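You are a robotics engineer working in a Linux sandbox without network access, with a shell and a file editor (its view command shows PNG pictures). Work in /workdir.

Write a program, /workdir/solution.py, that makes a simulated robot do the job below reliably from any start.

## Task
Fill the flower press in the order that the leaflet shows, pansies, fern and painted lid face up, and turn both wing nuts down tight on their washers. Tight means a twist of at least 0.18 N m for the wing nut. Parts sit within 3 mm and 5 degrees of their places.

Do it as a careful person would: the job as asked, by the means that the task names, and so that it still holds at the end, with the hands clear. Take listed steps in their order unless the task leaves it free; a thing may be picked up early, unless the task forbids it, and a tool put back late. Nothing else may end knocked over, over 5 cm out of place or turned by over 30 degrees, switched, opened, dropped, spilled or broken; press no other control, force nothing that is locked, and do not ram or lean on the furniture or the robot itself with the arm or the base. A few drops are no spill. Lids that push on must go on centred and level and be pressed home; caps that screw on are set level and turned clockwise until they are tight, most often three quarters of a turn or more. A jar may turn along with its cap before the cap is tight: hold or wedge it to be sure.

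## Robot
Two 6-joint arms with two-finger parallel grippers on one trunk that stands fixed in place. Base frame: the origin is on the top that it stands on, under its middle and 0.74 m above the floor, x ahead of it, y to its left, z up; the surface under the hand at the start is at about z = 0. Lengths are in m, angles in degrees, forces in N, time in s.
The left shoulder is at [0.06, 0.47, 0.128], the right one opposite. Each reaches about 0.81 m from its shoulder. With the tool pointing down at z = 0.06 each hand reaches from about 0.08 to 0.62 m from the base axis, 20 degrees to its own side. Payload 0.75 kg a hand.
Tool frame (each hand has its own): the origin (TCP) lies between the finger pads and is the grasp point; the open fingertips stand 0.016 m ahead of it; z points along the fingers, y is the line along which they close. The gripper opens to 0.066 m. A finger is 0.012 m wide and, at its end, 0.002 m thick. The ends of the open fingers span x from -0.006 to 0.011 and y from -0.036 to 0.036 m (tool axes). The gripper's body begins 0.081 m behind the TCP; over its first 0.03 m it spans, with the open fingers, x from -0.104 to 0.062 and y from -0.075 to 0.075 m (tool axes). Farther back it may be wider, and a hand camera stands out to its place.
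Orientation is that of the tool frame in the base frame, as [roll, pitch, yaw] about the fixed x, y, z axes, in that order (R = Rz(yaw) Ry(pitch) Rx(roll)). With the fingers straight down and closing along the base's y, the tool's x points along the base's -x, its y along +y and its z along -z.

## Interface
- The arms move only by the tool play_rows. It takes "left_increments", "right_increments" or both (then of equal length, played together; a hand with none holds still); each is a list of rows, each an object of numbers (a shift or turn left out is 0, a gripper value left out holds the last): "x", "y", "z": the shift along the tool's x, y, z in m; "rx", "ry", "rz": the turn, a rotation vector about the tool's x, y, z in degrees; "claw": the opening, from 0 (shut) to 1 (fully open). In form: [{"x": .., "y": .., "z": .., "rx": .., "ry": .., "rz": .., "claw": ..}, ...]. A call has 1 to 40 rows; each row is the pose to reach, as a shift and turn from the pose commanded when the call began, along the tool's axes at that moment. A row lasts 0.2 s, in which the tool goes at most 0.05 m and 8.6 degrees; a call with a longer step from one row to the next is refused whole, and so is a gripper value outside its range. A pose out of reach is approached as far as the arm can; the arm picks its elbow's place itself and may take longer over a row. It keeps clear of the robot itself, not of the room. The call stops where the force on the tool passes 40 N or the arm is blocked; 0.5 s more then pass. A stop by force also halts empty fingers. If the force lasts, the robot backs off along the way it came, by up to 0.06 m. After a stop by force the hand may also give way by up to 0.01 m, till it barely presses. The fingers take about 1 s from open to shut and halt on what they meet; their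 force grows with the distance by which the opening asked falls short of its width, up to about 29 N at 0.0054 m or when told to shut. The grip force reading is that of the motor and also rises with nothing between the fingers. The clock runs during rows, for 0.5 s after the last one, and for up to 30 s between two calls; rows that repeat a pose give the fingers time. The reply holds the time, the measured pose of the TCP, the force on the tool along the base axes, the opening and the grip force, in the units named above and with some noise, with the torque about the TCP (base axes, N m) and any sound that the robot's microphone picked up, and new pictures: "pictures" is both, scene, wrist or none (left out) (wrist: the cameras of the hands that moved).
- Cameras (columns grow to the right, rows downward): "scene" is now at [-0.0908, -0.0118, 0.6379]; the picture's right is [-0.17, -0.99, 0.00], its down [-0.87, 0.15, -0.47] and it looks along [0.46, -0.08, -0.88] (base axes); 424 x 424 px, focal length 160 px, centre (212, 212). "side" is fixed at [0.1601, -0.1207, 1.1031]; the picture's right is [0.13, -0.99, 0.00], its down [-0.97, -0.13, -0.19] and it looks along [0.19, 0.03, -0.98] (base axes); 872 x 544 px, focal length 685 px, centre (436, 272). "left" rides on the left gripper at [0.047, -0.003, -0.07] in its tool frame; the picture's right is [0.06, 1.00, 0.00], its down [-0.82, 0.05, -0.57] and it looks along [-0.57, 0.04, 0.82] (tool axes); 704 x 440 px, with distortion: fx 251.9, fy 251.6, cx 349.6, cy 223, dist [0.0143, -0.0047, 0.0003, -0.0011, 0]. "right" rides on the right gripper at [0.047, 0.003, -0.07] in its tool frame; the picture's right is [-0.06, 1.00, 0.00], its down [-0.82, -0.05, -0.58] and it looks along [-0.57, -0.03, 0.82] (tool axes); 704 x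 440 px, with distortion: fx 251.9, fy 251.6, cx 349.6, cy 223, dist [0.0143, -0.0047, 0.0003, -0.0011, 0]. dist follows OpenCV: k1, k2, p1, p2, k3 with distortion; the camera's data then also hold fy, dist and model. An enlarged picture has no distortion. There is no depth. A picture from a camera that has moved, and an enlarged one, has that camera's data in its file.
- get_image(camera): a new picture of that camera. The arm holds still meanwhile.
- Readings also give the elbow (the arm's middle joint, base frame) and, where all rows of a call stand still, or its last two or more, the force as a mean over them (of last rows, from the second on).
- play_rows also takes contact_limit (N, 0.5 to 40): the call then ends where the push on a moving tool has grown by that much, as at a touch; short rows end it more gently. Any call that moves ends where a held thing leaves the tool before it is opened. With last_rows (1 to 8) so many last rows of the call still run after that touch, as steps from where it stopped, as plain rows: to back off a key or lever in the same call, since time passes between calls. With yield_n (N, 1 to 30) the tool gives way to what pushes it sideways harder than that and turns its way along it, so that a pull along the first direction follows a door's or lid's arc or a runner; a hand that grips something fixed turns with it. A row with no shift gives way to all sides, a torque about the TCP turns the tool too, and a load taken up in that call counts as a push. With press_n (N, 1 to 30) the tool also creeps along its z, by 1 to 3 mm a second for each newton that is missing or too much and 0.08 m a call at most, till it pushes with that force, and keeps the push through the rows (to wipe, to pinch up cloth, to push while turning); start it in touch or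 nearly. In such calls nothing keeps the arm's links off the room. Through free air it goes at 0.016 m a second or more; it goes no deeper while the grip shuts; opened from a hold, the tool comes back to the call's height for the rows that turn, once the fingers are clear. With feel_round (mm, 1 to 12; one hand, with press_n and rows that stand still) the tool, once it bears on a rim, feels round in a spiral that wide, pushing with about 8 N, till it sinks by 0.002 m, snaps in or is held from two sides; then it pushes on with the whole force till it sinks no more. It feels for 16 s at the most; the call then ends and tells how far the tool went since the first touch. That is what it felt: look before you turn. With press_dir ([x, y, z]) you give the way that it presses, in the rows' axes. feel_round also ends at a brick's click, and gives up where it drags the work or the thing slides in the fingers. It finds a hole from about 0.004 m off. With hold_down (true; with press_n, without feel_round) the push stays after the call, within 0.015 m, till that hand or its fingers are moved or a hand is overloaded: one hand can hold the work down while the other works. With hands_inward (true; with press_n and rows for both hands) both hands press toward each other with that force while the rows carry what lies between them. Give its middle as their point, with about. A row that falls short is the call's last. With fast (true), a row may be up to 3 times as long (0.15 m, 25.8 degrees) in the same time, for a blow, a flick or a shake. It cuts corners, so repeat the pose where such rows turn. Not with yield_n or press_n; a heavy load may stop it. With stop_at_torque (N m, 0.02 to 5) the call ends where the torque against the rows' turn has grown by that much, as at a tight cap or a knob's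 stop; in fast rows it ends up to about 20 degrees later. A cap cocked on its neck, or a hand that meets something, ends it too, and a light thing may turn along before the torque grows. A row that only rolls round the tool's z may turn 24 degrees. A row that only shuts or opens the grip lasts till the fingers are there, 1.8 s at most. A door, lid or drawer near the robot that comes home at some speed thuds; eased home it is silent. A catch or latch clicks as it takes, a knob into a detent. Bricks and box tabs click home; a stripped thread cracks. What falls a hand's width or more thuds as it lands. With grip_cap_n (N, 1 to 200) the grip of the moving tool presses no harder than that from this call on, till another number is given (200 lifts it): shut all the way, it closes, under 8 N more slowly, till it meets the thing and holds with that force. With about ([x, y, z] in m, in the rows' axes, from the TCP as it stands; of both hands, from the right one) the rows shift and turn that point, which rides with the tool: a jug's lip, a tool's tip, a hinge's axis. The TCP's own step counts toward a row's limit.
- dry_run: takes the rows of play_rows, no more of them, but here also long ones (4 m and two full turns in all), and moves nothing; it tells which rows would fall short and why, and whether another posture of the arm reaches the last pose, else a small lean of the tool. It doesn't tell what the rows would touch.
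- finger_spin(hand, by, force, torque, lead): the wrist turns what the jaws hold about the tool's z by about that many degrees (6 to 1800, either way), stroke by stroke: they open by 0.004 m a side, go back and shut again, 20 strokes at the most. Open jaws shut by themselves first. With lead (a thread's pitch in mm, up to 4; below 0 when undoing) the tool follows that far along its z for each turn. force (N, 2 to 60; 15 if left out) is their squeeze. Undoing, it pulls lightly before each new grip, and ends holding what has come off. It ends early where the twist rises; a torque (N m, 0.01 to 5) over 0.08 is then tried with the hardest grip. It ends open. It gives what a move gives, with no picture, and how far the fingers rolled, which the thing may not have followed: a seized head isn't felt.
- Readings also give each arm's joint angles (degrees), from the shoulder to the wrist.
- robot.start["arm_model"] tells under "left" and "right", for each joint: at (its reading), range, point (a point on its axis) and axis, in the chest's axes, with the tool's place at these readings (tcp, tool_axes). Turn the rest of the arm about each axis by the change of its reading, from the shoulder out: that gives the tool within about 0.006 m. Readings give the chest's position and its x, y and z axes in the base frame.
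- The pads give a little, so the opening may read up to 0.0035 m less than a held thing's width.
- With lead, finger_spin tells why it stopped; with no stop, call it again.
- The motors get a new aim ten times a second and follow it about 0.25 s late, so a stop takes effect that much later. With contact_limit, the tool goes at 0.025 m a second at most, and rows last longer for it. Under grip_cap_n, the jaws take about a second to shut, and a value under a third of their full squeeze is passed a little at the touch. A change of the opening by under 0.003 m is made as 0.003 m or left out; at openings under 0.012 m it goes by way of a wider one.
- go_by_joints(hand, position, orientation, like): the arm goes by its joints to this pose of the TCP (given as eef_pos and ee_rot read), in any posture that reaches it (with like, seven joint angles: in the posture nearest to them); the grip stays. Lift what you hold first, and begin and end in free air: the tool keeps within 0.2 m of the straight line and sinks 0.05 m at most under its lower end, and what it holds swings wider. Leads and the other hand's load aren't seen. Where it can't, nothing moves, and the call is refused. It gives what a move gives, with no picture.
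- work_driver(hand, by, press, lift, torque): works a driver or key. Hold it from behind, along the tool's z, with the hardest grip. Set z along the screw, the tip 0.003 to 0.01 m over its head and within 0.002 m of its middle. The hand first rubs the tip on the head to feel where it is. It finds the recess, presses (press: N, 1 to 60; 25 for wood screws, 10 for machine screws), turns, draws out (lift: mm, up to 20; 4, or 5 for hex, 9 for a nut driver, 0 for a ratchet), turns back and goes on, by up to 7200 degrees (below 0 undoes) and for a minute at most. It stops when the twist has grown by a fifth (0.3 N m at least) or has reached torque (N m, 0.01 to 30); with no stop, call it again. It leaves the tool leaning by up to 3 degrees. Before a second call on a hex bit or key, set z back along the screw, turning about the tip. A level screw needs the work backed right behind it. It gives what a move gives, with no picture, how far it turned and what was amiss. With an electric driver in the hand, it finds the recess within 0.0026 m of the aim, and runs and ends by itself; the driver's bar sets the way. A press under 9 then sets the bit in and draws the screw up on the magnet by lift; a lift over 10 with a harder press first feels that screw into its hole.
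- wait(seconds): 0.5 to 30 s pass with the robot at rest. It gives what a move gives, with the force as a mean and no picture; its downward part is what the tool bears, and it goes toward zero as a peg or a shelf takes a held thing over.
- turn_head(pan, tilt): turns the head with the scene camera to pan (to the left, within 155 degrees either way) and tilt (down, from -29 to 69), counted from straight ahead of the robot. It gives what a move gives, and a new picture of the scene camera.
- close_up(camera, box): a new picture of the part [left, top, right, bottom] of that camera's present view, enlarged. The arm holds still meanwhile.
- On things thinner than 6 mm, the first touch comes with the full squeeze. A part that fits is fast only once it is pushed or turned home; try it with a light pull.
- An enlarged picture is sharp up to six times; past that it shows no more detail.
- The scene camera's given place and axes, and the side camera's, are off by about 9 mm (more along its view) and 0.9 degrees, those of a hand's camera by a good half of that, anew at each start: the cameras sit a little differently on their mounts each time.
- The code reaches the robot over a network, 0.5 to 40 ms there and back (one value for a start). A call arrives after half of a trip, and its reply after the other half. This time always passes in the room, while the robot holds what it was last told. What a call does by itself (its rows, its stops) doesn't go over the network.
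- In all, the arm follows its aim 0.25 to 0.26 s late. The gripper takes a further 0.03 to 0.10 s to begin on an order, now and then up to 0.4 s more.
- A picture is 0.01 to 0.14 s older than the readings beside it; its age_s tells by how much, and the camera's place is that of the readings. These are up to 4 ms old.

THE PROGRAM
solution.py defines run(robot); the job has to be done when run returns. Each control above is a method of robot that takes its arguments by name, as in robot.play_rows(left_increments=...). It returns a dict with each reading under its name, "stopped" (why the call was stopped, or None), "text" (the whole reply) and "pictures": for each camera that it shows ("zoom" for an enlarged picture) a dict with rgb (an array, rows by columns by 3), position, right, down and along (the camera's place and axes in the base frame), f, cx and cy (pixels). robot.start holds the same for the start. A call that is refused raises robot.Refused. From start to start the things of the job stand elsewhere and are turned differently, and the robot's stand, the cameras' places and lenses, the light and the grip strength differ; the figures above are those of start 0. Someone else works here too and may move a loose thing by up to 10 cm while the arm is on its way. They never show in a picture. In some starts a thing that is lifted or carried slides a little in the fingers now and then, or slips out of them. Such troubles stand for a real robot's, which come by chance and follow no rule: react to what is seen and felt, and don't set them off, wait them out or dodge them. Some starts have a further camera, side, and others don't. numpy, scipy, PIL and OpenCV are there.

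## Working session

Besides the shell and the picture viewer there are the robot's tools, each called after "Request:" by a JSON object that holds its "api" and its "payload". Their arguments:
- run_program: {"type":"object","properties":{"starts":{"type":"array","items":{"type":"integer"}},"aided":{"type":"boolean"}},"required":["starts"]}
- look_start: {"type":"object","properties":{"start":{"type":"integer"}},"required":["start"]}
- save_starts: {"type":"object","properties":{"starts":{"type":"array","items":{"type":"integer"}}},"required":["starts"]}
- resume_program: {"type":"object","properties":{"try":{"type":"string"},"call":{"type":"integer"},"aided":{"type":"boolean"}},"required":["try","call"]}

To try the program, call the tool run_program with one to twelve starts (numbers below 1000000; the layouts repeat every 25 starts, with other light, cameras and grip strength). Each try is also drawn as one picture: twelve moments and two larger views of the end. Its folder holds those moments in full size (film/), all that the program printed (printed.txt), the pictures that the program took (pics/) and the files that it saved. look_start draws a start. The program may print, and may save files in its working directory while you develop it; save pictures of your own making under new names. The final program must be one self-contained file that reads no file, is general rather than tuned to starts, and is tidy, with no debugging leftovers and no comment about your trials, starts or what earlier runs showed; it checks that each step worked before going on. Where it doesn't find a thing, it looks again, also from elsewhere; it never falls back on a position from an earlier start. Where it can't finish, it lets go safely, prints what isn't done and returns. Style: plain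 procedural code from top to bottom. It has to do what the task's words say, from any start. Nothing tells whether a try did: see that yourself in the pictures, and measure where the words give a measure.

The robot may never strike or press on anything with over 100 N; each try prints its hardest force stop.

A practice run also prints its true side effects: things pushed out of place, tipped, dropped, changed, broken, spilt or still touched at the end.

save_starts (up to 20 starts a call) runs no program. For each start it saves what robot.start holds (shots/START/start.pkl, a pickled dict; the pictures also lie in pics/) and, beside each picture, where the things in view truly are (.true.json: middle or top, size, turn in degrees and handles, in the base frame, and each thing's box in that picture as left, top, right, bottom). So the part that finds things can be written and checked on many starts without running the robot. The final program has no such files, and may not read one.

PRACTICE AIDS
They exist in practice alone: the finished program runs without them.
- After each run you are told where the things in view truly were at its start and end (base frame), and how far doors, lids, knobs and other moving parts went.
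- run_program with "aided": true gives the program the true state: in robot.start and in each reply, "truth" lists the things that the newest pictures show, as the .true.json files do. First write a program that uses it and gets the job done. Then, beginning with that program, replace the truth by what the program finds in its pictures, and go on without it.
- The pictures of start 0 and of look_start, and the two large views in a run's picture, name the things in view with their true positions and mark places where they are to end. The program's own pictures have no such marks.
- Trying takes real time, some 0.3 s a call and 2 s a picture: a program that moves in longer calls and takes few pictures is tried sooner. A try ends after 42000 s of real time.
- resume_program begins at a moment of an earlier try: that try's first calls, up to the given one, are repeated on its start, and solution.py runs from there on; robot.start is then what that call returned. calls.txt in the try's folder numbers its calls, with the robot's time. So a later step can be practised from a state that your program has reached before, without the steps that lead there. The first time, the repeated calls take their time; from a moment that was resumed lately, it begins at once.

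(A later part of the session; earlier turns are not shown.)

```bash
cd /workdir && mkdir -p src && cat > src/p1_core.py <<'E'
"""Fill the flower press in the leaflet's order and turn both wing nuts tight.

Everything is measured in the frame of the project board (x away from the robot, y to the left, z up).
The grid printed on the board tells where a hand camera truly is, and that keeps each arm calibrated.
"""
import cv2
import numpy as np
from scipy import ndimage
from scipy.optimize import least_squares
from scipy.spatial.transform import Rotation

RAD = np.pi / 180
UP = np.array([0.0, 0.0, 1.0])

# The board: height of its top, half size, and the spacing and origin of its grid.
MAT = 0.013
BOARD = np.array([0.19, 0.44])
GRID = 0.0254
GRID_ORIGIN = np.array([-0.160, 0.420])

# The hand: full opening, and the corners of the open fingertips in the tool frame.
OPENING = 0.066
TIP = 0.016
TIP_CORNERS = np.array([[0.0082, -0.033, TIP], [-0.0018, -0.033, TIP], [0.0082, 0.033, TIP], [-0.0018, 0.033, TIP]])

# How far each joint rests behind its command after moving down or up its range; learnt further at work.
FRICTION_LAG = np.array([[-0.2, -1.4, -0.5, -0.2, -0.25, -0.25], [0.15, 0.6, 0.4, 0.3, 0.25, 0.15]]) * RAD

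# Spread of an arm's unknown errors: joint zeros, wrist sag, place of its foot, place and turn of its camera.
ERROR_SPREAD = np.r_[0.03, 0.01, 0.01, 0.04, 0.04, 0.04, 0.01, 0.01, 0.02, 0.02, 0.002, [0.006] * 3, [0.008] * 3]


class Setback(Exception):
    """A step did not work out; the message says what was seen or felt."""


# ---------------------------------------------------------------- geometry

def rot_y(a):
    return np.array([[np.cos(a), 0, np.sin(a)], [0, 1, 0], [-np.sin(a), 0, np.cos(a)]])


def rot_z(a):
    return np.array([[np.cos(a), -np.sin(a), 0], [np.sin(a), np.cos(a), 0], [0, 0, 1]])


def turn(vector):
    return cv2.Rodrigues(np.array(vector, float))[0]


def turn_vector(R):
    return Rotation.from_matrix(R).as_rotvec()


def wrap(value, period=2 * np.pi):
    return (value + period / 2) % period - period / 2


def norm(v):
    return np.linalg.norm(v, axis=-1)


def heading(v):
    return np.arctan2(v[1], v[0])


def tilt_of(R):
    return np.arccos(np.clip(R[2, 2], -1, 1))


def tool_down(yaw, lean=0.0):
    """Tool axes with the camera looking toward yaw and the fingers leaning that way by lean."""
    return rot_z(yaw) @ rot_y(np.pi - lean)


def jacobian(function, x, step=1e-5):
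    y = function(x)
    return y, np.column_stack([(function(x + step * e) - y) / step for e in np.eye(len(x))])


# ---------------------------------------------------------------- arm model

def make_arm(start, name):
    model = start["arm_model"][name]
    used = [0, 1, 3, 4, 5, 6]
    shoulder, elbow, wrist = (np.array(model["point"][j]) for j in (1, 3, 5))
    upper = elbow - shoulder
    side = np.sign(shoulder[1])
    outward = rot_z(-side * model["at"][0] * RAD)[:, 0]
    arm = dict(name=name, side=side, shoulder=shoulder + start["chest position"],
               lengths=(norm(upper), norm(wrist - elbow), norm(model["tcp"] - wrist)),
               crook=np.arctan2(upper @ outward, upper[2]) - model["at"][1] * RAD,
               limits=np.array(model["range"])[used] * RAD, lag=FRICTION_LAG.copy(),
               errors=np.zeros(len(ERROR_SPREAD)), spread=np.diag(ERROR_SPREAD ** 2), held=None)
    p, R = read_pose(start, name)
    view = make_view(start["pictures"][name])
    arm["mount"] = (R.T @ (view["p"] - p), R.T @ view["R"])
    arm["q"] = inverse(arm, p, R)
    arm["aim"] = arm["q"].copy()
    return arm


def read_pose(reply, name):
    R = Rotation.from_euler("xyz", reply[name + "_ee_rot"], degrees=True).as_matrix()
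    return np.array(reply[name + "_eef_pos"], float), R


def forward(arm, q):
    """The pose that the robot reads for joint angles q, in its own frame."""
    upper, fore, hand = arm["lengths"]
    forearm = rot_z(q[0]) @ rot_y(q[1] + q[2])
    R = forearm @ rot_z(q[3]) @ rot_y(q[4]) @ rot_z(q[5])
    elbow = arm["shoulder"] + upper * (rot_z(q[0]) @ rot_y(q[1] + arm["crook"]))[:, 2]
    return elbow + fore * forearm[:, 2] + hand * R[:, 2], R


def inverse(arm, p, R):
    upper, fore, hand = arm["lengths"]
    d = p - hand * R[:, 2] - arm["shoulder"]
    bend = np.arccos(np.clip((d @ d - upper ** 2 - fore ** 2) / (2 * upper * fore), -1, 1))
    lift = np.arctan2(norm(d[:2]), d[2]) - np.arctan2(fore * np.sin(bend), upper + fore * np.cos(bend))
    W = (rot_z(heading(d)) @ rot_y(lift + bend)).T @ R
    return np.array([heading(d), lift - arm["crook"], bend + arm["crook"],
                     heading(W[:, 2]), tilt_of(W), np.arctan2(W[2, 1], -W[2, 0])])


def joint_errors(q, errors):
    forearm = rot_y(q[1] + q[2]) @ rot_z(q[3])
    moment = np.cross((forearm @ rot_y(q[4]))[:, 2], -UP)
    return errors[:6] + [0, 0, 0, errors[6] * moment @ forearm[:, 2], errors[7] * moment @ forearm[:, 1], 0]


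def hand_pose(w, arm, q=None, errors=None):
    """Where the tool truly is, on the board."""
    q = arm["q"] if q is None else q
    errors = arm["errors"] if errors is None else errors
    p, R = forward(arm, q + joint_errors(q, errors))
    origin, axes = w["board"]
    return axes.T @ (p + errors[8:11] - origin), axes.T @ R


def camera_mount(arm, errors):
    return arm["mount"][0] + errors[11:14], turn(errors[14:17]) @ arm["mount"][1]


def camera_pose(w, arm, q, errors):
    p, R = hand_pose(w, arm, q, errors)
    place, axes = camera_mount(arm, errors)
    return p + R @ place, R @ axes


def joints_for(w, arm, p, R):
    """The joint readings at which the tool truly has this pose on the board."""
    origin, axes = w["board"]
    q = inverse(arm, origin + axes @ p - arm["errors"][8:11], axes @ R)
    return q - joint_errors(q, arm["errors"])


def ease(w, arm, p, R):
    """The angle that is left to the nearest joint limit, stretched elbow or straight wrist."""
    q = joints_for(w, arm, p, R)
    room = np.minimum(q - arm["limits"][:, 0], arm["limits"][:, 1] - q).min() - 4 * RAD
    return min(room, q[2] - arm["crook"] - 16 * RAD, q[4] - 15 * RAD)


def learn(arm, misfit, noise):
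    """One Kalman step on the arm's errors, for a misfit that should be zero."""
    y, J = jacobian(misfit, arm["errors"])
    gain = arm["spread"] @ J.T @ np.linalg.inv(J @ arm["spread"] @ J.T + noise)
    arm["errors"] = arm["errors"] - gain @ y
    arm["spread"] = arm["spread"] - gain @ J @ arm["spread"]


# ---------------------------------------------------------------- moving

def take_readings(w, reply):
    for arm in w["arms"]:
        arm["q"] = inverse(arm, *read_pose(reply, arm["name"]))
        arm["gap"] = reply[arm["name"] + "_finger_gap"]
        arm["torque"] = np.array(reply[arm["name"] + "_ft_torque"])
    return reply


def play(w, arm, poses, claws=None, **options):
    """Send the tool through poses given in the robot's frame."""
    p0, R0 = forward(arm, arm["aim"])
    rows = []
    for i, (p, R) in enumerate(poses):
        values = np.r_[R0.T @ (p - p0), turn_vector(R0.T @ R) / RAD]
        rows.append(dict(zip(("x", "y", "z", "rx", "ry", "rz"), np.round(values, 6).tolist())))
        if claws is not None:
            rows[-1]["claw"] = float(np.clip(claws[i] / OPENING, 0, 1))
    reply = take_readings(w, w["robot"].play_rows(**{arm["name"] + "_increments": rows}, **options))
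    arm["aim"] = arm["q"].copy() if reply["stopped"] else inverse(arm, *poses[-1])
    return reply


def drive(w, arm, aim, speed=0.15, rest=0):
    """Move the command along a straight line to the joint angles aim, then rest some rows."""
    start = arm["aim"]
    (p0, R0), (p1, _) = forward(arm, start), forward(arm, aim)
    parts = [R0] + [forward(arm, start + (aim - start) * s)[1] for s in (0.25, 0.5, 0.75, 1)]
    angle = 4 * max(norm(turn_vector(a.T @ b)) for a, b in zip(parts, parts[1:]))
    count = int(np.ceil(1.4 * max(norm(p1 - p0) / (0.2 * speed), angle / (8 * RAD), 0.1)))
    t = np.arange(1, count + 1) / count
    shares = np.r_[t - 0.4 * np.sin(2 * np.pi * t) / (2 * np.pi), np.ones(rest)]
    poses = [(p0 + (p1 - p0) * s, forward(arm, start + (aim - start) * s)[1]) for s in shares]
    size = 40 if angle < 160 * RAD else 20
    for i in range(0, len(poses), size):
        reply = play(w, arm, poses[i:i + size])
        if reply["stopped"]:
            raise Setback(f"the {arm['name']} arm was stopped: {reply['stopped']}")


def step_joints(w, arm, goal, speed=0.15, rest=4, free=True):
    """Command the joints past goal by their friction lag; in free air, learn that lag."""
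    need = goal - arm["q"]
    moving = abs(need) > 0.03 * RAD
    way = ((need > 0).astype(int), np.arange(6))
    drive(w, arm, np.where(moving, goal + arm["lag"][way], arm["aim"]), speed, rest)
    if free and rest >= 3:
        seen = np.clip(arm["aim"] - arm["q"], FRICTION_LAG[way] - RAD, FRICTION_LAG[way] + RAD)
        arm["lag"][way] += moving * 0.6 * (seen - arm["lag"][way])


def move(w, arm, p, R, speed=0.15, rest=0, free=True):
    if ease(w, arm, p, R) < -8 * RAD:
        raise Setback(f"the {arm['name']} arm does not reach {np.round(p, 3)}")
    step_joints(w, arm, joints_for(w, arm, p, R), speed, rest, free)


def settle(w, arm, p, R, within=0.0006, speed=0.1, tries=6, lever=0.03):
    """Move to a pose and correct until points within lever of the fingertips are that close to theirs."""
    p = np.asarray(p, float)

    def misses(q):
        now, axes = hand_pose(w, arm, q)
        return np.r_[now + TIP * axes[:, 2] - p - TIP * R[:, 2], turn_vector(axes @ R.T)]

    for _ in range(tries):
        miss, J = jacobian(misses, arm["q"])
        level = abs(miss[2]) < 0.0015 and norm(miss[3:5]) < 1.2 * RAD
        if level and np.hypot(norm(miss[:2]), lever * miss[5]) < within:
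            return True
        by_wrist = np.r_[0, 0, 0, -np.linalg.lstsq(J[[0, 1, 5], 3:], miss[[0, 1, 5]], rcond=None)[0]]
        if level and norm((miss + J @ by_wrist)[3:5]) < 0.9 * RAD:
            step_joints(w, arm, arm["q"] + by_wrist, rest=3)
        else:
            move(w, arm, p, R, speed, rest=4)
    return norm(misses(arm["q"])[:2]) < within


def set_fingers(w, arm, gap, force=200):
    here = forward(arm, arm["aim"])
    play(w, arm, [here] * (9 if force < 8 else 3), [gap] * 9, grip_cap_n=force)


def park(w, arm):
    """Raise the arm out of the head camera's view, above its own end of the board."""
    p, R = forward(arm, arm["aim"])
    spot = arm["shoulder"] + [0.18, 0, 0.2]
    if norm(p - spot) > 0.03:
        if p[2] < 0.14:
            rise(w, arm, 0.15)
        drive(w, arm, inverse(arm, spot, tool_down(0)), speed=0.22)


def rise(w, arm, height):
    """Go up to a height, drawing in toward the shoulder where the arm is too short."""
    p, R = hand_pose(w, arm)
    if p[2] < height - 0.004:
        goal = np.r_[p[:2], height]
        inward = w["board"][1].T @ -rot_z(arm["q"][0])[:, 0]
        while joints_for(w, arm, goal, R)[2] < arm["crook"] + 14 * RAD:
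            goal = goal + 0.002 * inward
        step_joints(w, arm, joints_for(w, arm, goal, R), 0.1, rest=0)


# ---------------------------------------------------------------- cameras

def make_view(picture):
    focal = np.array([picture["f"], picture.get("fy", picture["f"])], float)
    centre = np.array([picture["cx"], picture["cy"]], float)
    rgb = np.ascontiguousarray(picture["rgb"], np.uint8)
    if "dist" in picture:
        K = np.array([[focal[0], 0, centre[0]], [0, focal[1], centre[1]], [0, 0, 1]])
        maps = cv2.initUndistortRectifyMap(K, np.array(picture["dist"], float), None, K, rgb.shape[1::-1], cv2.CV_32FC1)
        rgb = cv2.remap(rgb, *maps, cv2.INTER_CUBIC, borderMode=cv2.BORDER_REPLICATE)
    axes = Rotation.from_matrix(np.column_stack([picture["right"], picture["down"], picture["along"]])).as_matrix()
    return dict(rgb=rgb, focal=focal, centre=centre, p=np.array(picture["position"], float), R=axes)


def project(view, points):
    d = (points - view["p"]) @ view["R"]
    return d[..., :2] / np.maximum(d[..., 2:], 1e-3) * view["focal"] + view["centre"]


def sight_lines(view, pixels):
    d = (pixels - view["centre"]) / view["focal"]
    return np.concatenate([d, np.ones_like(d[..., :1])], -1) @ view["R"].T


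def on_level(view, pixels, z):
    d = sight_lines(view, pixels)
    return view["p"] + d * (z - view["p"][2]) / d[..., 2:]


def tones(rgb, blur=1.0):
    """Blueness, greenness and lightness of each pixel, as logarithms."""
    log = np.log(cv2.GaussianBlur(rgb.astype(np.float32), (0, 0), blur) + 4)
    return log[..., 2] - log[..., 0], log[..., 1] - (log[..., 0] + log[..., 2]) / 2, log.mean(-1)


def mat_pixels(rgb):
    blue, green, light = tones(rgb)
    rough = (blue > 0.15) & (blue < 0.9) & (abs(green) < 0.12) & (light > 4.0)
    if rough.sum() < 500:
        return rough & False
    b, g, l = (np.median(t[rough]) for t in (blue, green, light))
    return (abs(blue - b) < 0.4 * b + 0.02) & (abs(green - g) < 0.05) & (light > l - 0.55) & (light < l + 0.45)


def shrink(mask, by):
    return cv2.erode(mask.astype(np.uint8), np.ones((2 * by + 1,) * 2, np.uint8), borderValue=0) > 0


def grow(mask, by):
    return cv2.dilate(mask.astype(np.uint8), cv2.getStructuringElement(cv2.MORPH_ELLIPSE, (2 * by + 1,) * 2)) > 0


def biggest_outline(mask):
    outlines = cv2.findContours(mask.astype(np.uint8), cv2.RETR_EXTERNAL, cv2.CHAIN_APPROX_NONE)[0]
    if not outlines:
        raise Setback("the picture does not show what was looked for")
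    return max(outlines, key=cv2.contourArea)[:, 0]


def grid_points(view):
    """Points on the board's thin light lines, with the direction across each line."""
    mat = shrink(mat_pixels(view["rgb"]), 4)
    if mat.sum() < 500:
        return np.zeros((0, 2)), np.zeros((0, 2))
    gy, gx = np.gradient(cv2.GaussianBlur(view["rgb"].astype(np.float32).mean(-1), (0, 0), 1.3))
    (gxy, gxx), gyy = np.gradient(gx), np.gradient(gy, axis=0)
    weight = (np.maximum(np.hypot((gxx - gyy) / 2, gxy) - (gxx + gyy) / 2, 0) * mat) ** 2
    angle = np.arctan2(cv2.GaussianBlur(-2 * gxy * weight, (0, 0), 3), cv2.GaussianBlur((gyy - gxx) * weight, (0, 0), 3)) / 2
    nx, ny = np.cos(angle), np.sin(angle)
    crest = -(gxx * nx * nx + 2 * gxy * nx * ny + gyy * ny * ny)
    offset = (gx * nx + gy * ny) / np.maximum(crest, 1e-6)
    found = mat & (abs(offset) < 0.6) & (crest > max(3 * np.median(abs(gxx + gyy)[mat]), 0.15))
    across = np.stack([nx[found], ny[found]], -1)
    pixels = np.argwhere(found)[:, ::-1] + across * offset[found][:, None]
    d = sight_lines(view, pixels)
    steep = d[:, 2] < -0.4 * norm(d)
    return pixels[steep], across[steep]


def grid_coordinates(view, pixels, across):
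    """For each line point: the board axis that it marks, its place on it, metres a pixel, and if it lines up."""
    d, R = sight_lines(view, pixels), view["R"]
    slope = (MAT - view["p"][2]) * (R[:2, :2] - d[:, :2, None] / d[:, 2, None, None] * R[2, :2])
    slope = slope / d[:, 2, None, None] / view["focal"][0]
    match = abs(np.einsum("nij,nj->ni", slope, across)) / norm(slope)
    pick = (np.arange(len(d)), match.argmax(1))
    return pick[1], on_level(view, pixels, MAT)[pick], norm(slope)[pick], match[pick] > 0.96


def level_by_lines(view, pixels, across, spread):
    """The camera's axes from the directions of the longer pieces of line."""
    axis, _, _, good = grid_coordinates(view, pixels, across)
    normals, along, weights = [], [], []
    for a in (0, 1):
        some = pixels[good & (axis == a)]
        columns, rows = np.round(some).astype(int).T
        drawn = np.zeros(view["rgb"].shape[:2], bool)
        drawn[rows, columns] = True
        piece = ndimage.label(grow(drawn, 2))[0][rows, columns]
        for k in np.flatnonzero(np.bincount(piece, minlength=1) >= 14):
            points = some[piece == k]
            _, size, ways = np.linalg.svd(points - points.mean(0), full_matrices=False)
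            if size[1] < 0.5 * np.sqrt(len(points)):
                normal = np.cross(*sight_lines(view, points.mean(0) + np.outer([0, 1], ways[0])))
                normals.append(normal / norm(normal))
                along.append(np.eye(3)[1 - a])
                weights.append(1 / ((0.6 / size[0]) ** 2 + 0.004 ** 2))
    change = np.zeros(3)
    for scale in (0.1, 0.06, 0.04, 0.03, 0.02, 0.015, 0.01) if len(normals) > 3 else ():
        turned = np.array(normals) @ turn(change).T
        miss, J = (turned * along).sum(1), np.cross(turned, along)
        weight = np.array(weights) / (1 + (miss / scale) ** 2) ** 2
        change -= np.linalg.solve(J.T * weight @ J + np.eye(3) / spread ** 2, J.T @ (miss * weight) + change / spread ** 2)
    return turn(change) @ view["R"]


def place_by_grid(view, rough):
    """The view with its camera's true pose and that pose's covariance, or None where too little grid shows."""
    pixels, across = grid_points(view)
    if len(pixels) < 200:
        return None
    fit = dict(view)
    if rough:
        fit["R"] = level_by_lines(view, pixels, across, 0.04)
        axis, place, size, good = grid_coordinates(fit, pixels, across)
        height = view["p"][2] - MAT
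        heights = height + np.arange(-0.02, 0.02, 0.0005)
        beats = np.exp(2j * np.pi * np.outer(heights / height, place - view["p"][axis]) / GRID) * good / (1 + (size / 0.0008) ** 2)
        sums = np.array([beats[:, axis == a].sum(1) for a in (0, 1)])
        best = abs(sums).sum(0).argmax()
        shift = wrap(GRID_ORIGIN - np.angle(sums[:, best]) * GRID / (2 * np.pi) - view["p"][:2], GRID)
        fit["p"] = np.r_[view["p"][:2] + shift, MAT + heights[best]]
    pull = np.diag([1 / 0.001 ** 2] * 3 + [1 / 0.005 ** 2] * 3) * (0.01 if rough else 2)
    for scale in (6, 4, 3, 2, 1.5, 1, 1, 1):
        axis, place, size, good = grid_coordinates(fit, pixels, across)
        d = sight_lines(fit, pixels)
        blur = np.hypot(size, 0.0004)
        miss = wrap(place - GRID_ORIGIN[axis], GRID) / blur
        slide = np.eye(3)[axis] - np.outer(d[np.arange(len(d)), axis] / d[:, 2], UP)
        J = np.c_[slide, np.cross(d, slide) * (MAT - fit["p"][2]) / d[:, 2:]] / blur[:, None]
        good &= size < GRID / 8
        weight = good / (1 + (miss / scale) ** 2) ** 2
        info = J.T * weight @ J + pull
        moved = np.r_[fit["p"] - view["p"], turn_vector(fit["R"] @ view["R"].T)]
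        change = -np.linalg.solve(info, J.T @ (miss * weight) + pull @ moved)
        fit["p"], fit["R"] = fit["p"] + change[:3], turn(change[3:]) @ fit["R"]
    on_line = good & (abs(miss) < 1)
    if on_line.sum() < max(150, 0.85 * good.sum()):
        return None
    return dict(fit, spread=10 * np.linalg.inv(info))


def learn_from_view(w, arm, q, view):
    def misfit(errors):
        p, R = camera_pose(w, arm, q, errors)
        return np.r_[p - view["p"], turn_vector(R @ view["R"].T)]

    arm["spread"][:6, :6] += np.diag([0.0003] * 3 + [0.001] * 3) ** 2
    learn(arm, misfit, view["spread"] + np.diag([0.0001] * 3 + [0.0007] * 3) ** 2)


def hand_picture(w, arm):
    view = make_view(w["robot"].get_image(camera=arm["name"])["pictures"][arm["name"]])
    view["p"], view["R"] = camera_pose(w, arm, arm["q"], arm["errors"])
    return view


def look(w, arm):
    """A picture from the hand, with the camera's pose on the board."""
    take_readings(w, w["robot"].wait(seconds=0.5))
    view = hand_picture(w, arm)
    placed = place_by_grid(view, False) or place_by_grid(view, True)
    if placed and norm(placed["p"] - view["p"]) < 0.008:
        learn_from_view(w, arm, arm["q"], placed)
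        view["p"], view["R"] = camera_pose(w, arm, arm["q"], arm["errors"])
    return view


def calibrate_hand(w, arm):
    """Learn the arm's errors from its fingertips and from the grid, as seen in several postures."""
    side, shots = arm["side"], []
    for x, y, z, yaw, lean in ((-0.17, 0.30, 0.19, 0, 0), (-0.09, 0.27, 0.15, 100, 0), (-0.10, 0.20, 0.15, 30, 25),
                               (-0.14, 0.24, 0.15, 170, 0), (-0.10, 0.20, 0.15, -20, 0)):
        move(w, arm, np.array([x, side * y, z]), tool_down(-side * yaw * RAD, lean * RAD), speed=0.2, rest=6)
        shots.append((arm["q"], hand_picture(w, arm)))

    # The fingers are what stays dark in all of the pictures.
    grey = np.sort([view["rgb"].max(-1) for _, view in shots], axis=0)[-2].astype(np.float32)
    grey = cv2.resize(cv2.GaussianBlur(grey, (0, 0), 0.5), None, fx=4, fy=4, interpolation=cv2.INTER_CUBIC)
    middle, low = 4 * (shots[0][1]["centre"] + [0, 60]).astype(int)
    dark = grey < (np.median(grey[:low // 2]) + np.percentile(grey[low:], 25)) / 2
    corners = []
    for inward, left in ((1, 0), (-1, middle)):
        outline = (biggest_outline(dark[:low, left:left + middle]) + [left, 0] + 0.5) / 4 - 0.5
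        corners += [outline[(outline @ way).argmax()] for way in ([inward * 0.85, -0.55], [inward, 0.12])]

    def corner_misfit(errors):
        place, axes = camera_mount(arm, errors)
        return (project(dict(shots[0][1], p=place, R=axes), TIP_CORNERS) - corners).ravel()

    for blur in (6, 1):
        learn(arm, corner_misfit, blur ** 2 * np.diag([0.5, 1, 0.5, 2.5] * 2) ** 2)

    # The board's corner in the first picture tells which line of the grid is which.
    used = 0
    for q, view in shots:
        view["p"], view["R"] = camera_pose(w, arm, q, arm["errors"])
        placed = place_by_grid(view, True)
        if placed and not used:
            rim = on_level(placed, biggest_outline(shrink(grow(shrink(mat_pixels(view["rgb"]), 2), 4), 1)), MAT)
            corner = np.array([np.percentile(rim[:, 0], 1), side * np.percentile(side * rim[:, 1], 99)])
            placed["p"][:2] += GRID * np.round((BOARD * [-1, side] - corner) / GRID)
        if placed:
            learn_from_view(w, arm, q, dict(placed, spread=placed["spread"] * 100))
            learn_from_view(w, arm, q, placed)
            used += 1
        elif not used:
            break
    if used < 3:
        raise Setback(f"the {arm['name']} hand's camera does not show the board's grid")


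def head_picture(w, corners):
    """An enlarged picture from the head that takes in these points of the board."""
    pixels = project(w["head"], corners)
    middle, half = (pixels.min(0) + pixels.max(0)) / 2, np.ptp(pixels, axis=0).max() / 2 + 2
    size = np.array(w["head"]["rgb"].shape[1::-1])
    half = min(half, size.min() / 2)
    middle = np.clip(middle, half, size - half)
    reply = w["robot"].close_up(camera="scene", box=np.round(np.r_[middle - half, middle + half]).astype(int).tolist())
    return dict(make_view(reply["pictures"]["zoom"]), p=w["head"]["p"], R=w["head"]["R"])


def find_board(w):
    """Find the board by its outline, and from then on place the head camera relative to it."""
    w["head"] = make_view(take_readings(w, w["robot"].turn_head(pan=-8, tilt=55))["pictures"]["scene"])
    rim = on_level(w["head"], biggest_outline(grow(shrink(mat_pixels(w["head"]["rgb"]), 1), 3)), MAT)
    middle = (rim.min(0) + rim.max(0)) / 2
    view = head_picture(w, middle + np.array([[x, y, 0] for x in (-0.24, 0.26) for y in (-0.52, 0.52)]))
    mat = mat_pixels(view["rgb"])
    near = abs(on_level(view, np.indices(mat.shape)[::-1].transpose(1, 2, 0), MAT) - middle)[..., :2] < BOARD + 0.07
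    whole = np.zeros(mat.shape, np.uint8)
    cv2.fillPoly(whole, [biggest_outline(grow(shrink(mat & near.all(-1), 1), 8))], 1)
    cv2.fillPoly(whole, [cv2.convexHull(np.argwhere(grow(shrink(mat, 1), 2) & (whole > 0))[:, ::-1])], 2)
    outline = biggest_outline(whole == 2).astype(float)
    (x, y), _, angle = cv2.minAreaRect(on_level(view, outline, MAT)[:, :2].astype(np.float32))
    origin, axes = np.array([x, y, 0]), rot_z(wrap(angle, 90) * RAD)

    def placed(change):
        return dict(view, p=axes.T @ (view["p"] - origin) + change[:3], R=turn(change[3:]) @ axes.T @ view["R"])

    def misfit(change):
        beyond = (abs(on_level(placed(change), outline, MAT)[:, :2]) - BOARD).max(1)
        return np.r_[beyond / 0.002, change / 0.02]

    fit = least_squares(misfit, np.zeros(6), loss="cauchy", x_scale=0.01)
    if np.mean(abs(fit.fun) < 2) < 0.7:
        raise Setback("the head camera does not show the project board")
    w["board"] = (origin, axes)
    w["head"].update(p=placed(fit.x)["p"], R=placed(fit.x)["R"])


E
cat > dev/debug.py <<'E'

# ======== development wrapper (not part of the final program)
import pickle as _pk, copy as _cp, base64 as _b64, zlib as _zl, traceback as _tb, sys as _sys
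np.set_printoptions(precision=1, suppress=True, linewidth=200)
_LOG = []; _W = {}; _MARK = {}
class _Rob:
    def __init__(s, r):
        s._r = r; s.start = r.start; s.Refused = r.Refused; s.truth = r.start.get('truth'); s.last = r.start
        s._keep('start', {}, r.start)
    def _keep(s, name, kw, rep):
        q = dict(rep); q['pictures'] = {c: {k: v for k, v in p.items() if k != 'rgb'} for c, p in rep.get('pictures', {}).items()}
        f = _sys._getframe(); st = []
        while f and len(st) < 9:
            st.append(f.f_code.co_name); f = f.f_back
        ws = _W.get('w')
        snap = _cp.deepcopy({k: v for k, v in ws.items() if k not in ('robot', 'head', 'maps')}) if ws and q['pictures'] else None
        _LOG.append((name, kw, q, st[2:], snap))
    def __getattr__(s, name):
        def call(**kw):
            rep = getattr(s._r, name)(**kw); s._keep(name, kw, rep)
            if rep.get('truth') and rep.get('pictures'): s.truth = rep['truth']
            if 'time_s' in rep: s.last = rep
            if rep.get('stopped'): print('  [%d] STOPPED %s' % (len(_LOG) - 1 + _BASE, rep['stopped']))
            return rep
        return call
def mark(w, name):
    take_readings(w, w['robot'].wait(seconds=0.5))
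    n = len(_LOG) - 1 + _BASE
    _MARK[n] = _pk.dumps({k: (dict(v, rgb=v['rgb'] * 0) if k == 'head' else v) for k, v in w.items() if k != 'robot'})
    print('MARK', n, name, 't=%.0f' % w['robot'].last['time_s'])
def say(*a): print('  [%d]' % (len(_LOG) - 1 + _BASE), *a)
def run(robot):
    r = _Rob(robot)
    try:
        if _STATE:
            w = _pk.loads(_zl.decompress(_b64.b64decode(_STATE))); w['robot'] = r
        else:
            w = dict(robot=r, board=(np.zeros(3), np.eye(3)), arms=[make_arm(robot.start, n) for n in ('left', 'right')])
        _W['w'] = w
        main(w, bool(_STATE))
    except Exception:
        print(_tb.format_exc())
    finally:
        open('log.pkl.z', 'wb').write(_zl.compress(_pk.dumps((_LOG, _MARK))))
E
cat > dev/build.py <<'E'
"""build.py main.py [run_folder call]  -> development solution.py"""
import sys,glob,pickle,zlib,base64
src=''.join(open(f).read() for f in sorted(glob.glob('/workdir/src/p*.py')))
src=src.replace('#D ','')
state,base='',0
if len(sys.argv)>2:
    base=int(sys.argv[3]); M=pickle.loads(zlib.decompress(open(f'/workdir/runs/{sys.argv[2]}/log.pkl.z','rb').read()))[1]
    state=base64.b64encode(zlib.compress(M[base])).decode()
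open('/workdir/solution.py','w').write(src+open('/workdir/dev/debug.py').read()+''.join(open('/workdir/dev/'+f).read() for f in sys.argv[1].split('+'))+f'\n_BASE={base}\n_STATE={state!r}\n')
E
cat > dev/e3.py <<'E'
def main(w, resumed):
    for a in w['arms']: park(w, a)
    find_board(w)
    say('board', w['board'][0] * 1000, heading(w['board'][1][:, 0]) / RAD)
    for y in (-0.23, 0.23):
        head_picture(w, np.array([[x, y + d, z] for x in (-.2, .2) for d in (-.24, .24) for z in (0, 0.05)]))
    rng = np.random.default_rng(0)
    for a in w['arms']:
        calibrate_hand(w, a)
        say(a['name'], 'q', a['errors'][:8] / RAD, 'foot', a['errors'][8:11] * 1000, 'cam', a['errors'][11:14] * 1000, a['errors'][14:] / RAD)
        out = []
        for k in range(5):
            p = np.array([-0.14, -w['board'][0][1] + a['side'] * rng.uniform(0.0, 0.2), rng.uniform(0.06, 0.11)]); R = tool_down(-a['side'] * rng.uniform(0, 1.6))
            n = len(_LOG); ok = settle(w, a, p, R, within=0.0004, lever=0.1, tries=8); n = len(_LOG) - n
            p1, R1 = hand_pose(w, a); look(w, a); p2, R2 = hand_pose(w, a)
            out.append('%s%d %s %s' % ('ok' if ok else 'NO', n, (p1 - p) * 1000, (p2 - p1) * 1000))
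        say(' | '.join(out)); say('lag', (a['lag'] / RAD).round(2).tolist())
        park(w, a)
E
python3 dev/build.py e3.py && python3 -c "
import solution as s, pickle, numpy as np
st=pickle.load(open('shots/0/start.pkl','rb'))
for n in ('left','right'):
    a=s.make_arm(st,n); print(a['q']/s.RAD,a['crook']/s.RAD,a['lengths'],s.forward(a,a['q'])[0]*1000)
"
```

```text
[-62.7  44.   14.5   0.1 123.2 -62.6] 11.213983656188953 (np.float64(0.3059297468374071), np.float64(0.2999010670204426), np.float64(0.19968995968751155)) [290.   25.1 260.2]
[ 37.1  -6.2  80.4  -0.1 106.3  36.9] 11.234049694434763 (np.float64(0.3058798620373692), np.float64(0.29994422814916777), np.float64(0.19970846251473673)) [ 310.3 -280.9  314.6]
```

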